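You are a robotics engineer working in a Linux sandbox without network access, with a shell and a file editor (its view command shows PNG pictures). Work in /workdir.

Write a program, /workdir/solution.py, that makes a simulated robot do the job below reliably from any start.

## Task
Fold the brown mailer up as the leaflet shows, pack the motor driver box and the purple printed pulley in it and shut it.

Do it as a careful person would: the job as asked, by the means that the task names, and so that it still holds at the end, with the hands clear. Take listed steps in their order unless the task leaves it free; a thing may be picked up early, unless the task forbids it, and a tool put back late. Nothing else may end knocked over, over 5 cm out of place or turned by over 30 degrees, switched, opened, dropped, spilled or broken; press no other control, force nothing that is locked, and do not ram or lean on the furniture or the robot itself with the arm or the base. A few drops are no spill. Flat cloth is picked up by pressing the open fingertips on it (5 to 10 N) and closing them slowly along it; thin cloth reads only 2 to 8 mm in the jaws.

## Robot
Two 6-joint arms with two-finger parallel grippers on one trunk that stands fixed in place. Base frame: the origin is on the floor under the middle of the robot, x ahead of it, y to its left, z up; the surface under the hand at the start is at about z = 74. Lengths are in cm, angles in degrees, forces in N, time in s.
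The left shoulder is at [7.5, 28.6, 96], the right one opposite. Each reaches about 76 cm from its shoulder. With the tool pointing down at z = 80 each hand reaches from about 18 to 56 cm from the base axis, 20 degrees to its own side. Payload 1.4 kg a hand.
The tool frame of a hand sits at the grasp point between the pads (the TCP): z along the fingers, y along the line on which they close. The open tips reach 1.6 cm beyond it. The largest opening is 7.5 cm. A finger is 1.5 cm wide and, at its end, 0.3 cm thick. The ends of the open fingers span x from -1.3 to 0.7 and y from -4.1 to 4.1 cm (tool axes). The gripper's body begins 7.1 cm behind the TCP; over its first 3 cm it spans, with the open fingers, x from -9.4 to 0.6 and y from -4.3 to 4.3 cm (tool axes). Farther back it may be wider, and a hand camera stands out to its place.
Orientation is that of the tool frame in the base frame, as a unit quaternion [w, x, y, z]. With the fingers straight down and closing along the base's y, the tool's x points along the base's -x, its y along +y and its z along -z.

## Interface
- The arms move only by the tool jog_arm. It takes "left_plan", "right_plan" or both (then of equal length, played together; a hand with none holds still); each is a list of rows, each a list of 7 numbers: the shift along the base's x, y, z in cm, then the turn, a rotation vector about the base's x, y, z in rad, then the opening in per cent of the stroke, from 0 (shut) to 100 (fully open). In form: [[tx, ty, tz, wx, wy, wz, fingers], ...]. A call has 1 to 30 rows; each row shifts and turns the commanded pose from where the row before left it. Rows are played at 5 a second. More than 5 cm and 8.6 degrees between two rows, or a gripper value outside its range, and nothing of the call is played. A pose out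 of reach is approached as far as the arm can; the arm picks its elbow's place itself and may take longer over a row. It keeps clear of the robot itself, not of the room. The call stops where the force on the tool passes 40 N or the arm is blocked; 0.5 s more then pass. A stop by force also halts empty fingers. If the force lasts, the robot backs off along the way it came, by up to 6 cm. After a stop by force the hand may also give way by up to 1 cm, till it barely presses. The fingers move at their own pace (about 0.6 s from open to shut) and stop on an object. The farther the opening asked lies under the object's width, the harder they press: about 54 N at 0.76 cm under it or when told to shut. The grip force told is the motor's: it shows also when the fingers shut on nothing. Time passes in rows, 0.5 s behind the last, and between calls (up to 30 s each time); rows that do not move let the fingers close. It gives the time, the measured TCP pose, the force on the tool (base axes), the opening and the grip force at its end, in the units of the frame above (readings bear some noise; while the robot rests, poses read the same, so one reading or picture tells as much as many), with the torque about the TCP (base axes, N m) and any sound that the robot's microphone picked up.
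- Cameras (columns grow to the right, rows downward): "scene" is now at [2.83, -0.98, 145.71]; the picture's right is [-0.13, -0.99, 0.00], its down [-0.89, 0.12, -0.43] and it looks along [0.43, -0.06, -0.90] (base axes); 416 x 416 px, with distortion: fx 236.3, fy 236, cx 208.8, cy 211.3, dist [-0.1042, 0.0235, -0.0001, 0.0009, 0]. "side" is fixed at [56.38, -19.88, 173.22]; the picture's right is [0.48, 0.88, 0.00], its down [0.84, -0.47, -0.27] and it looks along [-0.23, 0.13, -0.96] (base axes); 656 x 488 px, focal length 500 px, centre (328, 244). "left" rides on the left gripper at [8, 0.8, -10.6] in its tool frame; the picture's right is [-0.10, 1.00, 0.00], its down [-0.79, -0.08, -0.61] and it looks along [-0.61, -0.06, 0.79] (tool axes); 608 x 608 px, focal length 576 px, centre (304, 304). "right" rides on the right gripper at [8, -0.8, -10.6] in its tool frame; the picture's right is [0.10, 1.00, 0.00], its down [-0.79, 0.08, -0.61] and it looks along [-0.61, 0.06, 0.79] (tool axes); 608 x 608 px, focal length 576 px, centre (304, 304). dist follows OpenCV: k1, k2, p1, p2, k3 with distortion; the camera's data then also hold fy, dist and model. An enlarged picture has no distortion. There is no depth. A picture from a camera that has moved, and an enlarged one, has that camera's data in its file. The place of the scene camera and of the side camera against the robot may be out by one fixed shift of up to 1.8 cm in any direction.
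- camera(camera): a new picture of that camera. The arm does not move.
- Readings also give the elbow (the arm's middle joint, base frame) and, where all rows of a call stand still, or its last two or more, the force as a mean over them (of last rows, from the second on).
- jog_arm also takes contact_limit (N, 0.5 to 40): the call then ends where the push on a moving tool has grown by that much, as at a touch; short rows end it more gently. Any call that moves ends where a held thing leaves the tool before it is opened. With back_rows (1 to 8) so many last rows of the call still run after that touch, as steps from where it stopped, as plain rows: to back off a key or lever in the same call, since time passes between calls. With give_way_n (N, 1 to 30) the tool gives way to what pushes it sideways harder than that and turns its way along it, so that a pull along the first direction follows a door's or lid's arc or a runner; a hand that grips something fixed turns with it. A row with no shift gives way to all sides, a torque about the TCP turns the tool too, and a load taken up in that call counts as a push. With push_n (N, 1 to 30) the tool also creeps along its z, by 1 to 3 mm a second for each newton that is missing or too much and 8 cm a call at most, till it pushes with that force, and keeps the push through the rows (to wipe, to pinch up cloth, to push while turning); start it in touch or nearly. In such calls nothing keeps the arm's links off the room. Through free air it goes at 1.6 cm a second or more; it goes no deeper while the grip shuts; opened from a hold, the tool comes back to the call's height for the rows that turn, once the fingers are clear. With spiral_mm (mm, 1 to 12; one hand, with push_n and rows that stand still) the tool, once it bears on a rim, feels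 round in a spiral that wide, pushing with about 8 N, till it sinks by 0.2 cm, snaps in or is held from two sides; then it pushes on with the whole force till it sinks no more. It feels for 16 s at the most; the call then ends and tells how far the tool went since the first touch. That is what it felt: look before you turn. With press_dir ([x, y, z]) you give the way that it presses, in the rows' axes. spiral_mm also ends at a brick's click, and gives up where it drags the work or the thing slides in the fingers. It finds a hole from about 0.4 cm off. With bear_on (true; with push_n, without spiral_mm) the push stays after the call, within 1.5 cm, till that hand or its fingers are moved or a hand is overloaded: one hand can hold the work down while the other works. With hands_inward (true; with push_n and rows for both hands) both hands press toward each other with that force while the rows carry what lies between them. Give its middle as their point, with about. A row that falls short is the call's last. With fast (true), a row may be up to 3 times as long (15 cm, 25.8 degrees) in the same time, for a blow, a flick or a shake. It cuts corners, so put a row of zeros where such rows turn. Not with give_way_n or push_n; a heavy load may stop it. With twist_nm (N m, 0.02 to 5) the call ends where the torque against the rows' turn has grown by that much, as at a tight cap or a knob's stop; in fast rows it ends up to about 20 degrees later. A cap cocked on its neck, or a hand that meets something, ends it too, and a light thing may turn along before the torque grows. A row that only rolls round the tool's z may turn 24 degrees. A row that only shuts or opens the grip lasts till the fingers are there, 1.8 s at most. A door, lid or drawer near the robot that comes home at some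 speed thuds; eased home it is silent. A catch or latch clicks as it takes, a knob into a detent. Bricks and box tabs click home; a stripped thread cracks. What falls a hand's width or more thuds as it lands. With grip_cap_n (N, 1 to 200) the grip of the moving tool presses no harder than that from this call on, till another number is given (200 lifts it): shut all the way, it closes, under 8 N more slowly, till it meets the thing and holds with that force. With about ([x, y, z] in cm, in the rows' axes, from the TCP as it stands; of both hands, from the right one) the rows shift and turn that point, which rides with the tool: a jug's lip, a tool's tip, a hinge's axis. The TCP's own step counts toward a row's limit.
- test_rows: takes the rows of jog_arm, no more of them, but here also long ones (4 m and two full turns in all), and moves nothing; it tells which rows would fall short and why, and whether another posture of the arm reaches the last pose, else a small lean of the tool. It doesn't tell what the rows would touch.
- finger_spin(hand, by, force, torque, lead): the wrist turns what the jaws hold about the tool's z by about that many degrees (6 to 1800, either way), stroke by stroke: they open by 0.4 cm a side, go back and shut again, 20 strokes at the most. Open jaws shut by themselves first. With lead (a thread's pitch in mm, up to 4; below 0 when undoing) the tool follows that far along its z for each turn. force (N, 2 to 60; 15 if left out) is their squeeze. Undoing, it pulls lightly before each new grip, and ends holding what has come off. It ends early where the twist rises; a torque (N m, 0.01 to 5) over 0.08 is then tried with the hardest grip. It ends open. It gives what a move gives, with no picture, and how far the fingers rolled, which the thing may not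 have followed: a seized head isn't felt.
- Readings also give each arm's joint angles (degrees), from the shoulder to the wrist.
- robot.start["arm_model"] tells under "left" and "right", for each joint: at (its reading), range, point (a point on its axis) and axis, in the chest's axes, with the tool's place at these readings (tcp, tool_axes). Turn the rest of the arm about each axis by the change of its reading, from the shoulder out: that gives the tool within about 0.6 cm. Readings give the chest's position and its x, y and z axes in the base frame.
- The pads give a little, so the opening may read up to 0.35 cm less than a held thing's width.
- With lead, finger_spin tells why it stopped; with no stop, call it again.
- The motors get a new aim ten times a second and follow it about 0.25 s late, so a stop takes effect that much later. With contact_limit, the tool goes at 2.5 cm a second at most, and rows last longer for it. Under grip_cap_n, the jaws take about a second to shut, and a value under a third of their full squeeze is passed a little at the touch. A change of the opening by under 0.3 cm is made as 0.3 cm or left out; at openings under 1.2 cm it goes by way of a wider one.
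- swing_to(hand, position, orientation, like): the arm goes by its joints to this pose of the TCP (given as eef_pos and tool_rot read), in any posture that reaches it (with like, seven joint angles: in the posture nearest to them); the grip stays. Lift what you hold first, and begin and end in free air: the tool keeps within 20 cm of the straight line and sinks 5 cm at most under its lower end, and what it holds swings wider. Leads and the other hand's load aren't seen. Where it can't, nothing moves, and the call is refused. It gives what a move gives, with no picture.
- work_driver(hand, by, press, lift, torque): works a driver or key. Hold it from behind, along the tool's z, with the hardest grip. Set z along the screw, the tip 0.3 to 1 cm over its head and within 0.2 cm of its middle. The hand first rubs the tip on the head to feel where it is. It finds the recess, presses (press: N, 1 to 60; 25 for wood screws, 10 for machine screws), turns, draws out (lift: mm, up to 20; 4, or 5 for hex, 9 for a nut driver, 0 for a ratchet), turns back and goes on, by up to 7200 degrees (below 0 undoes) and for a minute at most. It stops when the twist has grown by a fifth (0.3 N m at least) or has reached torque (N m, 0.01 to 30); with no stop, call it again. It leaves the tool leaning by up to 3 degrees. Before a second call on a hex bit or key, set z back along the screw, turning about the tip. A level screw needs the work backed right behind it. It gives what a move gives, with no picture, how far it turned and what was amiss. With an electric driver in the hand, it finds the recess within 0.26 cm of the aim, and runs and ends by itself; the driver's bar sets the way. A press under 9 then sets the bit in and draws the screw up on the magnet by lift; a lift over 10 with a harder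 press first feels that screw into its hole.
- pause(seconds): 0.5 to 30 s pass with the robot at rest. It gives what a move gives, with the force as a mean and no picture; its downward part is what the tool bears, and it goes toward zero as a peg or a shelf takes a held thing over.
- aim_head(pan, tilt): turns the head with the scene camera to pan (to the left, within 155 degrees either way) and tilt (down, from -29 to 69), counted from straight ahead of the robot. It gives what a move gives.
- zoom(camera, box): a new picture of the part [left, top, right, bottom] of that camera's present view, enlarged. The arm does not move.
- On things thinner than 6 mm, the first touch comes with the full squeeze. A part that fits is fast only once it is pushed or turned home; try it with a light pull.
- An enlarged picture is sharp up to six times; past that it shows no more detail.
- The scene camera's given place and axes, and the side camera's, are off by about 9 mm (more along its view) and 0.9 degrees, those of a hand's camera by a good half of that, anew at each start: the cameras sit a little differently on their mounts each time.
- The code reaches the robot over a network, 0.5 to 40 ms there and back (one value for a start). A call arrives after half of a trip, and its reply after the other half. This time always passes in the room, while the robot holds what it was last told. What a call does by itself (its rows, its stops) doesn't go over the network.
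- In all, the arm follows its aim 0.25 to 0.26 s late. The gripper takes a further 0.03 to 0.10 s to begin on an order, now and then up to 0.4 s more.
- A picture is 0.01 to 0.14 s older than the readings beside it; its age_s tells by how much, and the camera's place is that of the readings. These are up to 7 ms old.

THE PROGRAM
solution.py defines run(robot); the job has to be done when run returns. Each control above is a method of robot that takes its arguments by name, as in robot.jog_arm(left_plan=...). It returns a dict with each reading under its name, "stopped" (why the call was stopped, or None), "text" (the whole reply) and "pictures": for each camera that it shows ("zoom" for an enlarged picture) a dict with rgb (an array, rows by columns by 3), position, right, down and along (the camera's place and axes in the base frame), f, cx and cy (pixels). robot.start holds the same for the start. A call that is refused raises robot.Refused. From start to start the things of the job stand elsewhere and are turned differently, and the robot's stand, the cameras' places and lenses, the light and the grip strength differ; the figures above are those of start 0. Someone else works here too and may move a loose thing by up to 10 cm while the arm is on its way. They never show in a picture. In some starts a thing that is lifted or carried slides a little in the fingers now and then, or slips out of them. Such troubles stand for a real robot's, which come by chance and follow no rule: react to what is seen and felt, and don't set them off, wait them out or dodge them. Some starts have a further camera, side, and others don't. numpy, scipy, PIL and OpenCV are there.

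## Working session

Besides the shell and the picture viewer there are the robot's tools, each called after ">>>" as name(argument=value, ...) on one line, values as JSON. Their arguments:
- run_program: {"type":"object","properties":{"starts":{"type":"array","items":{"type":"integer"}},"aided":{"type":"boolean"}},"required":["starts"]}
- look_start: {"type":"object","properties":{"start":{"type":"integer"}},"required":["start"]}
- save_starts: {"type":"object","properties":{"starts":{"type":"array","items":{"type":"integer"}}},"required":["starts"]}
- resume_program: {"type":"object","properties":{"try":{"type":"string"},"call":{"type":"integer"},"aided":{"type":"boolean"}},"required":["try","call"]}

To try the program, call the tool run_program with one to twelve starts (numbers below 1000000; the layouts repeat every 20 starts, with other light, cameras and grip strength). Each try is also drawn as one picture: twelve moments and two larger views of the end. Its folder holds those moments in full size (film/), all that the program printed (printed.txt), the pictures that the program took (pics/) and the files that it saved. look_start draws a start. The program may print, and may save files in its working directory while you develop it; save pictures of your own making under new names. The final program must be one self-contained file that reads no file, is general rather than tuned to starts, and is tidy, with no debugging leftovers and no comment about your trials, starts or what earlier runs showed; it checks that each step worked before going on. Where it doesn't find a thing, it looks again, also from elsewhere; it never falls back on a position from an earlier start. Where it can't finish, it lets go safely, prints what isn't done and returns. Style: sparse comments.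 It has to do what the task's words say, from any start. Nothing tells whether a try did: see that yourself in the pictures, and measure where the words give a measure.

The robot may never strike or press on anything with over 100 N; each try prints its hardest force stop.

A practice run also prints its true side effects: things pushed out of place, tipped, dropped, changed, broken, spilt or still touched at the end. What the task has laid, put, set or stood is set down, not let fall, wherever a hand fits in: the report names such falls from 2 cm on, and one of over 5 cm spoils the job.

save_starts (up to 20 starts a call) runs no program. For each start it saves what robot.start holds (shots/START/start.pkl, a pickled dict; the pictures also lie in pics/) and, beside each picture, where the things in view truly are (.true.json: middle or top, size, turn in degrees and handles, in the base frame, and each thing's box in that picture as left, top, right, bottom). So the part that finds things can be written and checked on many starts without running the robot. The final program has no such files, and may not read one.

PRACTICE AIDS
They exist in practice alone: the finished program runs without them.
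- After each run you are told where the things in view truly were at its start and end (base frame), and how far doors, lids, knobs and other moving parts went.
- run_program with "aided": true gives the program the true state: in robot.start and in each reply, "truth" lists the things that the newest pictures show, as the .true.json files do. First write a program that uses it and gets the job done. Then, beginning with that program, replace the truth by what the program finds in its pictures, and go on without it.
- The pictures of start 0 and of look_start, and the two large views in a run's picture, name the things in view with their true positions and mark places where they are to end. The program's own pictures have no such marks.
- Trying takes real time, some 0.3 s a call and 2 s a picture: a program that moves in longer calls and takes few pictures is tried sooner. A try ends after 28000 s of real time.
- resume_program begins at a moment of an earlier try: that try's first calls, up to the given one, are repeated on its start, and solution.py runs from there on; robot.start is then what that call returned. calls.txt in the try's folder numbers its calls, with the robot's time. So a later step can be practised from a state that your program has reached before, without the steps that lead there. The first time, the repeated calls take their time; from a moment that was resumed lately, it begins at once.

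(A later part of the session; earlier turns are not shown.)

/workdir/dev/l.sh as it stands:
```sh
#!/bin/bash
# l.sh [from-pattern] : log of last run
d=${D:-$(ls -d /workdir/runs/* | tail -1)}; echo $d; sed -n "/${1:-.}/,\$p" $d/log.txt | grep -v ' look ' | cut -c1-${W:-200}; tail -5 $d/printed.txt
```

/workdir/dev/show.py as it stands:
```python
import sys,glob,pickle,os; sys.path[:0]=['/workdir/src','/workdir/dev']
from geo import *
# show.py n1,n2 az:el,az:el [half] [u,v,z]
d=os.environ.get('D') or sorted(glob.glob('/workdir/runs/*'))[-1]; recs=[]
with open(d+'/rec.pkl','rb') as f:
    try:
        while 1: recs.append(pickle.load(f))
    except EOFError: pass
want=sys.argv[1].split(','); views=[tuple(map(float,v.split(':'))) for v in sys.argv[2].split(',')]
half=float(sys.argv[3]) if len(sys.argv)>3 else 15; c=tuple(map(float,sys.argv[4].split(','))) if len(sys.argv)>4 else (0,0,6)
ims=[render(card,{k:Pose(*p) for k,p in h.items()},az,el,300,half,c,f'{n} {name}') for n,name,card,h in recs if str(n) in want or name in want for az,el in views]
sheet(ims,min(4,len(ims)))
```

>>> resume_program(try="069_start10", call=379, aided=true)

```text
start 10: the program ran to its end; ended at 546 s after 12 calls; force stops 0; side effects: post box back is still touched; post box flap is still touched; picture: runs/070_start10/film.png
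truly, at the start (base frame, cm): brown mailer middle [23.6, -8.5, 74.1], turned -93.0 degrees; motor driver box middle [36.0, 23.1, 74.9], turned -75.0 degrees; brown mailer inside top [24.0, -8.5, 74.3], turned -93.0 degrees; purple printed pulley middle [39.0, -37.5, 74.8], turned -175.0 degrees; brown mailer left outer wall middle [24.1, 3.8, 74.1], turned to -0.0 degrees (shut 90.0, open 0.0); brown mailer left wall top middle [24.3, 7.1, 74.1], turned to 0.0 degrees (shut 90.0, open 0.0); brown mailer left back ear middle [32.3, 2.5, 74.1], turned to 0.0 degrees (shut 90.0, open 0.0); brown mailer right back ear middle [31.3, -20.2, 74.1], turned to 0.0 degrees (shut 90.0, open 0.0); brown mailer left inner wall middle [24.4, 10.3, 74.1], turned to 0.0 degrees (shut 90.0, open 0.0); brown mailer right lid wing middle [39.7, -19.6, 74.1], turned to 0.0 degrees (shut 90.0, open 0.0); brown mailer right inner wall middle [22.7, -27.2, 74.1], turned to 0.0 degrees (shut 90.0, open 0.0); brown mailer right wall top middle [22.9, -24.0, 74.1], turned to 0.0 degrees (shut 90.0, open 0.0); brown mailer left front ear middle [15.9, 3.3, 74.1], turned to -0.0 degrees (shut 90.0, open 0.0); brown mailer right outer wall middle [23.0, -20.7, 74.1], turned to -0.0 degrees (shut 90.0, open 0.0); brown mailer left lid wing middle [40.6, 1.1, 74.1], turned to 0.0 degrees (shut 90.0, open 0.0); brown mailer back wall middle [31.9, -8.8, 74.1], turned to -0.0 degrees (shut 90.0, open 0.0)
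truly, at the end (base frame, cm): brown mailer middle [41.1, -8.0, 74.1], turned -91.0 degrees; motor driver box middle [40.0, -4.2, 75.2], turned -1.0 degrees; purple printed pulley middle [40.2, -11.6, 75.1], turned -168.0 degrees; brown mailer back wall middle [46.4, -8.1, 77.1], turned to 91.3 degrees (shut 90.0, open 0.0); brown mailer tuck flap middle [36.4, -7.9, 84.6], turned to 84.2 degrees (shut 90.0, open 0.0); brown mailer lid middle [42.3, -8.0, 83.3], turned to 50.5 degrees (shut 90.0, open 0.0); brown mailer front wall middle [35.7, -7.9, 77.1], turned to 89.7 degrees (shut 90.0, open 0.0); brown mailer left lid wing middle [41.0, 0.2, 81.6], turned to 91.1 degrees (shut 90.0, open 0.0); brown mailer right back ear middle [43.9, -17.0, 76.9], turned to 89.5 degrees (shut 90.0, open 0.0); brown mailer right lid wing middle [40.8, -16.2, 81.6], turned to 90.2 degrees (shut 90.0, open 0.0); brown mailer left wall top middle [41.3, 1.0, 80.1], turned to 80.0 degrees (shut 90.0, open 0.0); brown mailer left inner wall middle [41.2, 0.7, 77.3], turned to 99.2 degrees (shut 90.0, open 0.0); brown mailer right inner wall middle [41.0, -16.6, 77.3], turned to 98.9 degrees (shut 90.0, open 0.0); brown mailer left outer wall middle [41.3, 1.4, 77.1], turned to 89.6 degrees (shut 90.0, open 0.0); brown mailer right wall top middle [41.0, -17.0, 80.1], turned to 80.3 degrees (shut 90.0, open 0.0); brown mailer right outer wall middle [41.0, -17.3, 77.1], turned to 89.6 degrees (shut 90.0, open 0.0)
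truly, parts that move: brown mailer left outer wall turns from 90 (shut) to 0 (open) degrees: -0 at the start, -0 to 89.6 on the way, 89.6 at the end; brown mailer left wall top turns from 90 (shut) to 0 (open) degrees: 0 at the start, 0 to 80 on the way, 80 at the end; brown mailer left back ear turns from 90 (shut) to 0 (open) degrees: 0 at the start, 0 to 0 on the way, 0 at the end; brown mailer right back ear turns from 90 (shut) to 0 (open) degrees: 0 at the start, 0 to 89.5 on the way, 89.5 at the end; brown mailer left inner wall turns from 90 (shut) to 0 (open) degrees: 0 at the start, 0 to 99.2 on the way, 99.2 at the end; brown mailer right lid wing turns from 90 (shut) to 0 (open) degrees: 0 at the start, 0 to 90.2 on the way, 90.2 at the end; brown mailer right inner wall turns from 90 (shut) to 0 (open) degrees: 0 at the start, 0 to 98.9 on the way, 98.9 at the end; brown mailer right wall top turns from 90 (shut) to 0 (open) degrees: 0 at the start, 0 to 80.3 on the way, 80.3 at the end
```

```bash
cd /workdir; W=190 dev/l.sh
```

```text
/workdir/runs/070_start10
nearest checkpoint 0.10000000000000053
resumed after stop 379
381 fold_t104: M40.4,-7.9,-1 back=91 front=90 Lbe=90? Lfe=90? Linner=99? Lwing=91 Louter=90 Ltop=80 lid=14 Rbe=90 Rfe=90? Rinner=99 Rwing=90 Router=90 Rtop=80 tuck=34 r4.4,-0.8 | l -0.3,0.0,
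382 fold_t106: lid=24 tuck=38 r4.4,0.0 | l -3.1,0.1,17.4 e0.4,-0.0,0.4 r-1,-1,-0 F7,-6,2 w6.0 f-/tuck*@0
383 fold_t106: lid=32 tuck=48 r4.1,0.0 | l -4.5,0.2,15.5 e0.4,-0.3,0.8 r-1,-1,-0 F5,-4,1 w6.0 f-/tuck*@0
384 fold_t106: lid=35 tuck=58 r4.1,0.1 | l -5.0,0.3,14.0 e0.1,-0.4,1.1 r-2,-0,-1 F0,-1,6 w6.0 f-/tuck*@0
385 fold_t106: M40.5,-8.0,-1 lid=38 tuck=66 r4.1,0.2 | l -5.2,0.5,12.9 e-0.3,-0.4,1.5 r-2,0,-1 F-2,1,5 w6.0 f-/tuck*@0
386 fold_t106: M40.8,-8.0,-1 lid=43 tuck=70 r4.1,0.2 | l -5.7,0.3,11.6 e-0.8,-0.6,1.3 r-2,1,-2 F-3,1,4 w6.0 f-/tuck*@0
387 fold_t106: M40.9,-8.0,0 lid=48 tuck=74 r4.2,0.2 | l -6.0,0.4,10.4 e-1.5,-0.6,0.8 r-1,2,-2 F-5,3,4 w6.0 f+/lid0.3@0 f-/tuck*@0
388 fold_t108: M41.0,-8.0,-1 tuck=80 r4.1,0.3 | l -5.7,0.3,10.0 e-1.6,-0.5,0.8 r-1,3,-2 F-3,1,4 w5.5 f+/lid*@0 f-/tuck*@0
389 fold_t108: M41.1,-8.0,-1 lid=50 tuck=84 r3.7,0.2 | l -5.3,0.2,9.7 e-1.5,-0.7,0.9 r-1,3,-2 F-3,1,4 w5.1 f+/lid*@0 f-/tuck*@0
391 =entry: M41.1,-8.0,-1 back=91 front=90 Lbe=90? Lfe=90? Linner=99 Lwing=91 Louter=90 Ltop=80 lid=50 Rbe=90 Rfe=90? Rinner=99 Rwing=90 Router=90? Rtop=80 tuck=84 
CK entry call 391 clock 546 real 25
```

```bash
cd /workdir; cat > /tmp/f.py <<'E'
import sys,pickle; sys.path[:0]=['/workdir/src','/workdir/dev']
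from core import *
np.set_printoptions(precision=2,suppress=True,linewidth=200)
def load(p):
    out=[]
    with open(p,'rb') as f:
        try:
            while 1: out.append(pickle.load(f))
        except EOFError: pass
    return out
J=load('/workdir/runs/070_start10/jog.pkl')
for n,kw,r in J[1:]:
    print(n,np.array(r['left_force']),np.array(r['left_torque']),np.array(r['right_force']),r['right_eef_pos'],r['left_joint angles'],r['left_grip_force'])
E
python3 /tmp/f.py; python3 dev/show.py 385,387,389 90:3 11 0,0,10
```

```text
380 [ 0.2  0.1 -1.7] [-0.02 -0.06 -0.03] [ 3.   0.5 -0.5] [47.81, -7.98, 78.05] [44.1, 30.6, 0.0, 67.2, 44.6, 70.4, -48.2] 0.1
381 [ 0.1 -0.4  0.8] [0.08 0.   0.02] [ 1.8  0.  -0.9] [47.8, -7.97, 78.06] [44.1, 30.8, 0.0, 72.6, 39.5, 70.5, -48.1] 0.1
382 [ 6.8 -5.6  2.4] [ 0.04  0.06 -0.06] [ 2.9  0.  -0.3] [47.8, -7.96, 78.06] [46.5, 26.3, 0.0, 84.4, 31.7, 71.5, -45.7] 0.2
383 [ 4.7 -4.1  1.1] [ 0.04  0.1  -0.07] [ 1.9  0.5 -2. ] [47.8, -7.96, 78.06] [47.9, 24.9, 0.0, 91.1, 26.1, 72.5, -44.3] 0.0
384 [ 0.2 -0.8  6. ] [ 0.14  0.18 -0.01] [3.  0.7 0.4] [47.8, -7.96, 78.06] [48.2, 24.9, 0.0, 94.6, 22.5, 72.7, -44.0] 0.5
385 [-2.3  1.1  4.7] [0.06 0.17 0.02] [ 2.1 -0.7 -1.4] [47.8, -7.96, 78.06] [48.2, 25.1, 0.0, 97.0, 19.5, 72.7, -43.8] 0.4
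386 [-2.9  0.9  4.2] [0.06 0.18 0.03] [ 1.9 -0.3 -0.9] [48.04, -7.9, 78.05] [48.3, 26.7, 0.0, 97.7, 18.0, 72.0, -43.8] 0.4
387 [-4.9  3.2  4.5] [ 0.04  0.21 -0.01] [ 3.5  0.1 -1.6] [48.09, -7.87, 78.03] [48.2, 28.4, 0.0, 97.7, 17.6, 71.4, -43.8] 0.7
388 [-2.6  0.8  3.7] [0.06 0.24 0.  ] [ 2.   1.  -0.6] [48.24, -7.85, 78.04] [48.0, 29.0, 0.0, 97.7, 17.2, 71.2, -43.8] 0.9
389 [-3.2  0.7  4.2] [ 0.06  0.21 -0.04] [ 1.5 -0.4 -0.8] [48.3, -7.83, 78.02] [48.1, 29.1, 0.0, 98.6, 15.2, 71.6, -44.1] 1.2
```

View /workdir/v/a.png

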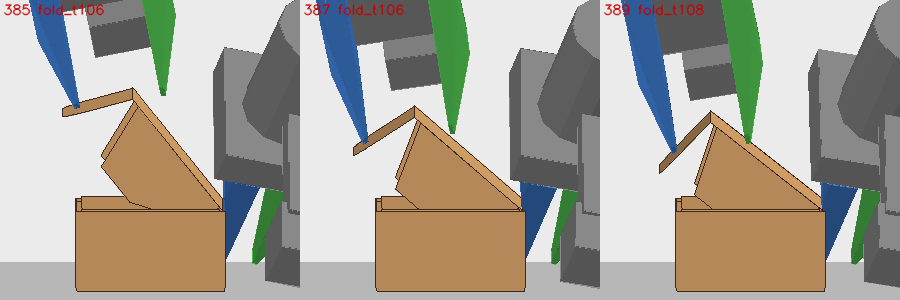

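```bash
cd /workdir && ls && wc -l src/*.py dev/*.py && cat src/core.py
```

```text
dev
pics
runs
shots
solution.py
src
start0
v
   115 src/card.py
   243 src/core.py
   131 src/eyes.py
   156 src/fold.py
    95 src/job.py
   109 src/lid.py
    59 src/pack.py
   130 src/sides.py
   112 src/view.py
   141 dev/base.py
    22 dev/bench.py
    25 dev/cal1.py
    32 dev/cal2.py
    41 dev/cal3.py
    13 dev/draw.py
    49 dev/dry.py
    30 dev/exp.py
    56 dev/exp_a.py
    46 dev/exp_b.py
   151 dev/exp_c.py
    23 dev/exp_cal.py
    98 dev/exp_old.py
    30 dev/fric.py
    79 dev/geo.py
    18 dev/guard_exp.py
    21 dev/guardfit.py
    29 dev/guardfit2.py
    95 dev/harness.py
    42 dev/ortho.py
    13 dev/sheet.py
    12 dev/show.py
    27 dev/tips.py
    41 dev/tools.py
  2284 total
import copy
from collections import namedtuple

import cv2
import numpy as np
from scipy.optimize import least_squares
from scipy.spatial.transform import Rotation

LEFT, RIGHT = 1, -1
NAME = {LEFT: "left", RIGHT: "right"}
X, Y, Z = np.eye(3)
MIRROR = np.diag([1.0, -1.0, 1.0])
OPEN = 7.5
TABLE = 74.0
STIFFNESS = np.array([80.0, 75, 80, 15, 11, 11])

Pose = namedtuple("Pose", "p R gap")


class Failed(Exception):
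    pass


def vec(*a):
    return np.array(a, float)


def rot(axis, degrees):
    return cv2.Rodrigues(axis * np.radians(degrees))[0]


def turn_between(a, b):
    return Rotation.from_matrix(b @ a.T).as_rotvec()


def cos(degrees):
    return np.cos(np.radians(degrees))


def sin(degrees):
    return np.sin(np.radians(degrees))


def tool(heading=0, tilt=0, pitch=0):
    """Fingers down, their slanted side toward `heading`; the wrist leans to the +y finger (tilt) and to the camera (pitch)."""
    return rot(Z, heading) @ rot(X, -tilt) @ rot(Y, -pitch) @ np.diag([-1.0, 1.0, -1.0])


def blend(a, b, t):
    R = Rotation.from_rotvec(turn_between(a.R, b.R) * t).as_matrix() @ a.R
    return Pose(a.p + (b.p - a.p) * t, R, a.gap + (b.gap - a.gap) * t)


def shifted(pose, by):
    return pose._replace(p=pose.p + by)


def carried(pose, frame):
    return Pose(frame.p + frame.R @ pose.p, frame.R @ pose.R, pose.gap)


def relative(pose, frame):
    return Pose(frame.R.T @ (pose.p - frame.p), frame.R.T @ pose.R, pose.gap)


def mirrored(pose):
    return Pose(MIRROR @ pose.p, MIRROR @ pose.R @ MIRROR, pose.gap)


def joints(side, pose):
    """The joint angles that reach a pose (as the right arm's), and how far it lies beyond the arm's length."""
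    p, R, _ = mirrored(pose) if side == LEFT else pose
    w = p - R @ vec(4.42, 0, 16.63) - vec(6, -30, 96)
    q1 = np.degrees(np.arctan2(w[1], w[0]))
    R1 = rot(Z, q1)
    z = R1.T @ R[:, 2]
    b = np.degrees(np.arctan2(z[0], z[2])) % 360
    q5 = 90 - np.degrees(np.arcsin(z[1]))
    w = R1.T @ w - vec(2 + 7.4 * sin(b), 0, 7.4 * cos(b))
    upper, fore = 26.4, np.hypot(24.5, 6)
    c = (w @ w - upper ** 2 - fore ** 2) / (2 * upper * fore)
    e = np.arccos(np.clip(c, -1, 1))
    q2 = np.degrees(np.arctan2(w[0], w[2]) - np.arctan2(fore * np.sin(e), upper + fore * np.cos(e)))
    q3 = np.degrees(e + np.arctan2(6, 24.5))
    M = (R1 @ rot(Y, b) @ rot(X, q5 - 90)).T @ R
    return vec(q1, q2, q3, b - q2 - q3, q5, np.degrees(np.arctan2(M[1, 0], M[0, 0]))), max(abs(c) - 1, 0)


def joint_room(side, pose):
    """Degrees left to the nearest joint limit at this pose; negative where it is out of reach."""
    q, beyond = joints(side, pose)
    return min((q - vec(-148, -88, 14, -88, 2, -118)).min(), (vec(173, 118, 175, 88, 178, 118) - q).min()) - 100 * beyond


def stand_room(side, pose):
    """Centimetres left between the hand and the robot's stand."""
    balls = np.array([(9, 0.8 * side, -11.4, 3.2), (0, pose.gap / 2, 1.6, 2.5), (0, -pose.gap / 2, 1.6, 2.5), (-4.4, 0, -16.6, 4)]
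                     + [(x, y, z, 5.7) for x in (-6.5, -2.1) for y in (-2.8, 2.8) for z in (-7.1, -10)])
    off = (balls[:, :3] @ pose.R.T + pose.p)[:, ::2] - (14.9, 84.8)
    return (np.linalg.norm(np.maximum(off, 0), axis=1) + np.minimum(off.max(1), 0) - balls[:, 3]).min()


def chain(q):
    """The right arm at these angles: the tool's pose, and each joint's place and axis."""
    R, p, places, axes = np.eye(3), vec(6, -30, 96), [], []
    for angle, axis, link in zip(q - vec(0, 0, 0, 0, 90, 0), (Z, Y, Y, Y, X, Z),
                                 ((2, 0, 0), (0, 0, 26.4), (-6, 0, 24.5), (0, 0, 7.4), (0, 0, 0), (4.42, 0, 16.63))):
        places.append(p)
        axes.append(R @ axis)
        R = R @ rot(axis, angle)
        p = p + R @ vec(*link)
    return Pose(p, R, 0.0), np.array(places), np.array(axes)


def weight_torques(q):
    hand, at, axes = chain(q)
    masses = vec(0, 1.3, 1.0, 0.45, 0.4, 0.7)
    centres = np.array([at[0], *(at[1:4] + at[2:5]) / 2, at[4] + hand.R @ vec(0, 0, 4), at[4] + hand.R @ vec(3, 0, 9)])
    return vec(*(np.cross(centres[j:] - at[j], -0.0981 * masses[j:, None] * Z).sum(0) @ axes[j] for j in range(6)))


def pushing(side, pose, force):
    """The aim at which the soft joints make the fingertips, standing at `pose`, push with this force."""
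    hand, at, axes = chain(q := joints(side, pose)[0])
    force = MIRROR @ force if side == LEFT else force
    torques = np.einsum("ij,ij->i", np.cross(hand.p + 1.6 * hand.R[:, 2] - at, force), axes) / 100
    bent = chain(q + np.degrees(torques / STIFFNESS))[0]
    if side == LEFT:
        hand, bent = mirrored(hand), mirrored(bent)
    return Pose(pose.p + bent.p - hand.p, bent.R @ hand.R.T @ pose.R, pose.gap)


class ArmError:
    """How a hand's true pose differs from its reading: the joints' offsets, their sag, and the world frame's own error."""

    def __init__(self, side, offsets=np.zeros(6), sag=np.zeros(6), frame=np.zeros(4)):
        self.side, self.offsets, self.sag, self.frame = side, offsets, sag, frame

    def true(self, reading, q=None, torques=None):
        q = joints(self.side, reading)[0] if q is None else q
        torques = weight_torques(q) if torques is None else torques
        plain, bent = chain(q)[0], chain(q + self.offsets + self.sag * torques)[0]
        if self.side == LEFT:
            plain, bent = mirrored(plain), mirrored(bent)
        G = rot(Z, self.frame[3])
        p = G @ (reading.p + bent.p - plain.p - 35 * X) + 35 * X + self.frame[:3]
        return Pose(p, G @ bent.R @ plain.R.T @ reading.R, reading.gap)

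    def reading(self, pose):
        guess = pose
        for _ in range(3):
            got = self.true(guess)
            guess = Pose(guess.p + pose.p - got.p, pose.R @ got.R.T @ guess.R, pose.gap)
        return guess


class Place:
    """A frame on the table: u ahead, v to the left. Poses are written for the left hand and mirrored for the right."""

    def __init__(self, x, y, yaw):
        self.origin, self.yaw, self.R = vec(x, y, TABLE), yaw, rot(Z, yaw)

    def point(self, u, v, z=0.0):
        return self.origin + self.R @ vec(u, v, z)

    def local(self, p):
        return self.R.T @ (p - self.origin)

    def pose(self, side, at, R, gap=0.0, ref=(0, 0, 1.6), force=None):
        """The pose that puts the tool's point `ref` at `at`, pushing with `force`."""
        pose = Pose(vec(*at) - R @ vec(*ref), R, gap)
        p, R, _ = mirrored(pose) if side == RIGHT else pose
        pose = Pose(self.origin + self.R @ p, self.R @ R, gap)
        return pose if force is None else pushing(side, pose, self.R @ (vec(*force) * vec(1, side, 1)))


class Arms:
    """Moves the hands in true poses; `sent` is the same aim as the motors count it."""

    def __init__(self, robot):
        self.robot, self.now = robot, robot.start
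        self.sent = {side: self.reading(side) for side in NAME}
        self.set_errors({side: ArmError(side) for side in NAME})

    def set_errors(self, errors):
        self.error = errors
        self.aim = {side: errors[side].true(self.sent[side]) for side in NAME}

    def reading(self, side):
        w, x, y, z = self.now[NAME[side] + "_tool_rot"]
        R = Rotation.from_quat([x, y, z, w]).as_matrix()
        return Pose(vec(*self.now[NAME[side] + "_eef_pos"]), R, self.now[NAME[side] + "_width"])

    def read(self, side):
        return self.error[side].true(self.reading(side))

    def lag(self, side):
        return self.read(side).p - self.aim[side].p

    def move(self, goals, step=4.0, turn=7.5, rest=0, **options):
        """Takes each hand through its poses; False if the arm stopped or fell short."""
        goals = {side: [g] if isinstance(g, Pose) else list(g) for side, g in goals.items()}
        paths = {side: [self.aim[side]] for side in goals}
        for k in range(max(map(len, goals.values()))):
            legs = {side: (paths[side][-1], g[min(k, len(g) - 1)]) for side, g in goals.items()}
            need = max(max(np.linalg.norm(b.p - a.p) / step, np.degrees(np.linalg.norm(turn_between(a.R, b.R))) / turn)
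                       for a, b in legs.values())
            n = max(1, int(np.ceil(need - 1e-6)))
            for side, (a, b) in legs.items():
                paths[side] += [blend(a, b, i / n) for i in range(1, n + 1)]
        paths = {side: path[1:] + [path[-1]] * rest for side, path in paths.items()}
        return all(self.play({side: path[i:i + 30] for side, path in paths.items()}, options)
                   for i in range(0, len(next(iter(paths.values()))), 30))

    def play(self, paths, options):
        sent = {side: [self.sent[side]] + [self.error[side].reading(p) for p in path] for side, path in paths.items()}
        plans = {NAME[side] + "_plan": [[*map(float, b.p - a.p), *map(float, turn_between(a.R, b.R)),
                                         float(np.clip(100 * b.gap / OPEN, 0, 100))] for a, b in zip(path, path[1:])]
                 for side, path in sent.items()}
        self.now = self.robot.jog_arm(**plans, **options)
        done = not self.now["stopped"] and "out of reach" not in self.now["text"]
        for side, path in paths.items():
            self.aim[side], self.sent[side] = path[-1], sent[side][-1]
        if not done:
            self.start_afresh(*(NAME if self.now["stopped"] else paths))
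        return done

    def start_afresh(self, *sides):
        """After a stop the motors aim at where the hands are."""
        for side in sides:
            self.sent[side] = self.reading(side)._replace(gap=self.sent[side].gap)
            self.aim[side] = self.error[side].true(self.sent[side])

    def grip(self, side, gap, rest=2, **options):
        return self.move({side: self.aim[side]._replace(gap=gap)}, rest=rest, **options)

    def travel(self, goals, height=12.0):
        """Up, across and down to each pose."""
        paths = {}
        for side, goal in goals.items():
            z, here = max(TABLE + height, goal.p[2]), self.aim[side]
            paths[side] = [here._replace(p=vec(*here.p[:2], max(here.p[2], z))), goal._replace(p=vec(*goal.p[:2], z)), goal]
        return self.move(paths, step=4.4)
```

```bash
cd /workdir && cat src/job.py src/lid.py
```

```text
from eyes import *

FLOOR = Place(0, 0, 0)
TIP = (0, 0, 1.6)
SURVEY = [((-2, 14, 16), (0, 0, -15)), ((-2, 14, 8), (0, 15, -10)), ((-2, 16, 5), (0, 45, 0)), ((0, 12, 12), (-45, 0, 0)),
          ((0, 8, 10), (-90, 0, 10)), ((0, 8, 6), (-90, 0, 30)), ((-5, 4, 8), (-90, -20, 0)), ((0, 0, 14), (-120, 0, -10)),
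          ((0, -4, 12), (-90, 0, 10)), ((6, 10, 12), (-30, 20, 10)), ((10, 10, 6), (0, 20, 20)), ((3, 16, 11), (-50, 30, -5))]


class Job:
    def __init__(self, robot):
        self.robot = robot
        self.arms = Arms(robot)
        self.eyes = Eyes(robot, self.arms)
        self.card = None

    def at(self, side, at, angles, gap=0.0, ref=TIP, force=None):
        return self.card.place.pose(side, at, tool(*angles), gap, ref, force)

    def tip(self, side, ref=TIP):
        """Where a point of the hand is, in the mailer's frame and as for the left hand."""
        pose, mirror = self.arms.read(side), vec(1, side, 1)
        return self.card.place.local(pose.p + pose.R @ (vec(*ref) * mirror)) * mirror

    def both(self, goals, step=1.5, turn=6.0, **options):
        if not self.arms.move(goals, step, turn, **options):
            raise Failed("an arm was stopped: " + (self.arms.now["stopped"] or "out of reach"))

    def go(self, side, *poses, **options):
        self.both({side: poses}, **options)

    def travel(self, side, pose, height=12.0):
        if not self.arms.travel({side: pose}, height):
            raise Failed("an arm was stopped on its way")

    def park(self, *sides):
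        self.arms.travel({side: FLOOR.pose(side, (27, 40, 18), tool(), OPEN) for side in sides or NAME}, 18)

    def find_blank(self):
        for pan, tilt in ((0, 62), (20, 55), (-20, 55)):
            self.eyes.turn_head(pan, tilt)
            card, match = locate(self.eyes.scene(vec(42, pan / 2, TABLE), 48), Card(38, 0, 0), 35, range(-180, 180, 3))
            view = self.eyes.scene(card.place.point(7, 0), 27)
            x, _ = fit(lambda x: [(view, card.changed(x))], np.zeros(3), (1, 1, 3), (2.0, 1.2, 0.8))
            card = card.changed(x)
            views = [self.eyes.scene(card.place.point(*uv), 15) for uv in ((0, 11), (0, -11), (16, 0))]
            error, quality = fit(lambda x: [(v.moved(x[:3], x[3:]), card) for v in views], np.zeros(6),
                                 [1.5] * 3 + [0.02] * 3, (1.0, 0.6, 0.4, 0.25, 0.2))
            note("blank", card.place.origin, card.place.yaw, match, quality, error[:3], np.degrees(error[3:]))
            if match > 0.5 and quality > 0.6:
                self.eyes.head_error, self.card = error, card
                return
        raise Failed("the flat mailer was not found")

    def sight_hand(self, side):
        """Looks at the blank with one hand's camera from many postures."""
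        shots = []
        self.eyes.mounts.pop(side, None)
        for at, angles in SURVEY:
            pose = self.card.place.pose(side, at, tool(*angles), OPEN)
            if joint_room(side, pose) > 3:
                (self.arms.move if shots else self.arms.travel)({side: pose})
                shots.append((self.arms.reading(side), self.eyes.hand(side)))
        self.park(side)
        reading, view = shots[0]
        mount = self.eyes.mounts[side] = camera_mount(side, view, reading, np.max([v.light for _, v in shots], 0))
        fitted = [(reading, *aligned(view, self.card)) for reading, view in shots]
        note("mount", mount[0], vec(*[q for *_, q in fitted]))
        return [Sighting(side, reading, view, self.card, mount) for reading, view, quality in fitted if quality > 0.5]

    def calibrate(self):
        self.park()
        for _ in range(3):
            self.find_blank()
            sightings = self.sight_hand(LEFT) + self.sight_hand(RIGHT)
            arms, misses = fit_arms(sightings)
            note("misses", misses, arms[LEFT][0].frame, "sag", arms[LEFT][0].sag, arms[RIGHT][0].sag)
            if all(sum(s.side == side and miss < 0.5 for s, miss in zip(sightings, misses)) >= 5 for side in NAME):
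                return self.adopt(arms)
        raise Failed("the hands' cameras don't agree with the arms")

    def adopt(self, arms):
        """Takes over the arms' errors, and moves the head's picture of the world onto the arms' frame."""
        frame, eyes = arms[LEFT][0].frame, self.eyes
        back, head = rot(Z, -frame[3]), vec(*eyes.head["position"])

        def moved(p):
            return back @ (p - 35 * X - vec(*frame[:2], 0)) + 35 * X

        self.card = Card(*moved(self.card.place.origin)[:2], self.card.place.yaw - frame[3])
        eyes.head_error = np.r_[moved(head + eyes.head_error[:3]) - head,
                                turn_between(np.eye(3), back @ cv2.Rodrigues(eyes.head_error[3:])[0])]
        self.arms.set_errors({side: ArmError(side, e.offsets, e.sag, frame * vec(0, 0, 1, 0)) for side, (e, _) in arms.items()})
        for side, (_, turn) in arms.items():
            eyes.mounts[side] = (eyes.mounts[side][0], eyes.mounts[side][1] @ cv2.Rodrigues(turn)[0].T)
from pack import *

UPRIGHT = rot(Y, 90)
LID, TUCK = TUCK_U - LID_U, 5.37


class Closing(Packing):
    def hold_front(self, side):
        def pose(z, gap=0.0, force=0):
            return self.at(side, (-WALL_U, 4.5, z), (-90, 0, 28), gap, force=(0, 0, -force))

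        self.travel(side, pose(8, 3), 8)
        self.go(side, pose(3, 3), step=2)
        self.go(side, pose(3), rest=5, grip_cap_n=40)
        self.go(side, pose(3, force=3))
        self.look()

    def leave_front(self, side):
        here = self.arms.read(side)
        self.go(side, here._replace(gap=0.0))
        self.go(side, here._replace(gap=2.5), rest=2, grip_cap_n=200)
        self.go(side, shifted(here._replace(gap=2.5), 8 * Z), self.at(side, (-3, 21, 12), (-90, 0, 35), 2.5), step=3)

    def crease_wing(self, side):
        wing = "wing", side

        def pose(angle, gap=0.0, out=0.0):
            return self.card.bent((wing, angle)).pose(wing, side, (15.8, 10.8 + out, 0), UPRIGHT @ tool(-90, 0, 45), gap)

        self.go(side, pose(0, 4, 6), step=3, turn=7.5)
        self.go(side, pose(0, 4), step=2)
        self.go(side, pose(0), rest=4)
        self.go(side, *map(pose, (25, 50, 75, 100)))
        self.go(side, pose(75), pose(52))
        self.go(side, pose(52, 3), rest=2)
        self.go(side, pose(52, 3, 5), step=2.5)
        self.look()

    def squeeze_wing(self, side, gap):
        """The near finger carries the wing round, and presses it toward the far finger behind the lid."""
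        def pose(angle, gap, out=0.0):
            at = (LID_U + 5.5, WING_V + (3.6 + out) * cos(angle) + 0.14 * sin(angle), (3.6 + out) * sin(angle) - 0.14 * cos(angle))
            return self.card.pose("lid", side, at, UPRIGHT @ tool(-90, 0, 62), gap, (-0.6, -gap / 2, 1.6))

        self.go(side, pose(15, 6, 4), step=3, turn=7.5)
        self.go(side, pose(30, 6), pose(60, 6), pose(90, 6), pose(115, 5, 0.4), pose(135, 3.6, 1))
        self.go(side, pose(150, 2.6, 1.3), pose(165, gap, 1.3), step=0.5, rest=3)
        self.go(side, pose(135, 4), pose(100, 6), pose(60, 6), pose(30, 6, 3), step=2)
        self.look()

    def on_tuck(self, side, lid, tuck, gap=0.0, out=0.0, push=0.0, pull=0.0):
        card = self.card.bent(("lid", lid), ("tuck", tuck))
        pose = card.pose("tuck", side, (TUCK_U + 1.8, 3.5 + out, 0), UPRIGHT @ tool(-90, 0, 28), gap)
        return pushing(side, pose, card.frame("lid").R @ vec(-push, 0, pull))

    def crease_tuck(self, side):
        lid = self.card.angles["lid"]
        self.travel(side, self.on_tuck(side, lid, 0, 4, 11))
        self.go(side, self.on_tuck(side, lid, 0, 4), step=2)
        self.go(side, self.on_tuck(side, lid, 0), rest=4)
        self.go(side, self.on_tuck(side, 0, 5, push=5), self.on_tuck(side, 0, 25, push=5))
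        self.go(side, *(self.on_tuck(side, 0, tuck, push=4) for tuck in (50, 78)))
        self.go(side, self.on_tuck(side, 0, 60, push=2))

    def follow(self, side, poses, gain=0.8):
        """Goes from pose to pose, aiming beyond each by as much as the load has held the hand back."""
        for pose in poses:
            beyond = np.clip(gain * (self.arms.aim[side].p - self.arms.read(side).p), -3, 3)
            self.go(side, shifted(pose, beyond), step=0.8)

    def crease_lid(self, side):
        self.go(side, self.on_tuck(side, 0, 42, push=5))
        self.look()
        for lid, tuck, push in ((15, 40, 6), (30, 35, 5), (42, 30, 3.5), (50, 25, 2.5)):
            self.go(side, self.on_tuck(side, lid, tuck, push=push, pull=2))
        self.go(side, self.on_tuck(side, 36, 35, push=1), self.on_tuck(side, 25, 38))
        self.go(side, self.on_tuck(side, 25, 38, 6), rest=2)
        self.go(side, self.on_tuck(side, 25, 38, 6, 9), step=2.5)
        self.look()

    def back_stop(self, side):
        """The flat of a finger behind the back wall keeps the box from sliding away."""
        def pose(u, v, z):
            return self.card.place.pose(side, (WALL_U + u, v, z), tool(-90, 0, 49) @ rot(X, 16), 2.0, (0, -1.3, 1.6))

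        self.travel(side, pose(1.5, 12, 4), 7)
        self.go(side, pose(1.5, -1, 3), step=2.5)
        self.go(side, pose(0, -1, 3), step=0.7, rest=1)
        self.look()

    def on_corner(self, side, lid, tuck, radius, gap, tilt, moments=(0, 0)):
        """The near fingertip on the tuck flap and the far one over the lid, bending their creases with these moments."""
        along_lid, along_tuck = (vec(-sin(angle), cos(angle)) for angle in (lid, lid + tuck))
        from_tuck = radius * along_tuck + THICK / 2 * vec(along_tuck[1], -along_tuck[0])
        from_lid = LID * along_lid + from_tuck
        force = np.linalg.solve([(-z, u) for u, z in (from_lid, from_tuck)], moments)
        u, z = from_lid + (WALL_U, HEIGHT + THICK / 2)
        return self.at(side, (u, 0, z), (-90, tilt, 35), gap, (0.6, -gap / 2, 1.6), (force[0], 0, force[1]))

    def fold_tuck(self, side):
        lid, tuck = self.card.angles["lid"], self.card.angles["tuck"]
        start = self.on_corner(side, lid, tuck, 4.5, 6, -10)
        self.travel(side, shifted(start, 2.5 * Z), 18)
        self.go(side, start)
        for lid, tuck, moment in ((26, 40, 3), (33, 50, 7), (37, 62, 11), (40, 75, 14), (42, 88, 14), (43, 100, 13)):
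            self.go(side, self.on_corner(side, lid, tuck, 4.5, 6, -10, (min(14, 3 * moment), moment)), step=0.8)
        for lid, tuck, gap in ((44, 106, 5.5), (45, 112, 5.1)):
            self.go(side, self.on_corner(side, lid, tuck, 4.4, gap, 34 - lid, (13, 13)), step=0.8)
        self.look()
```

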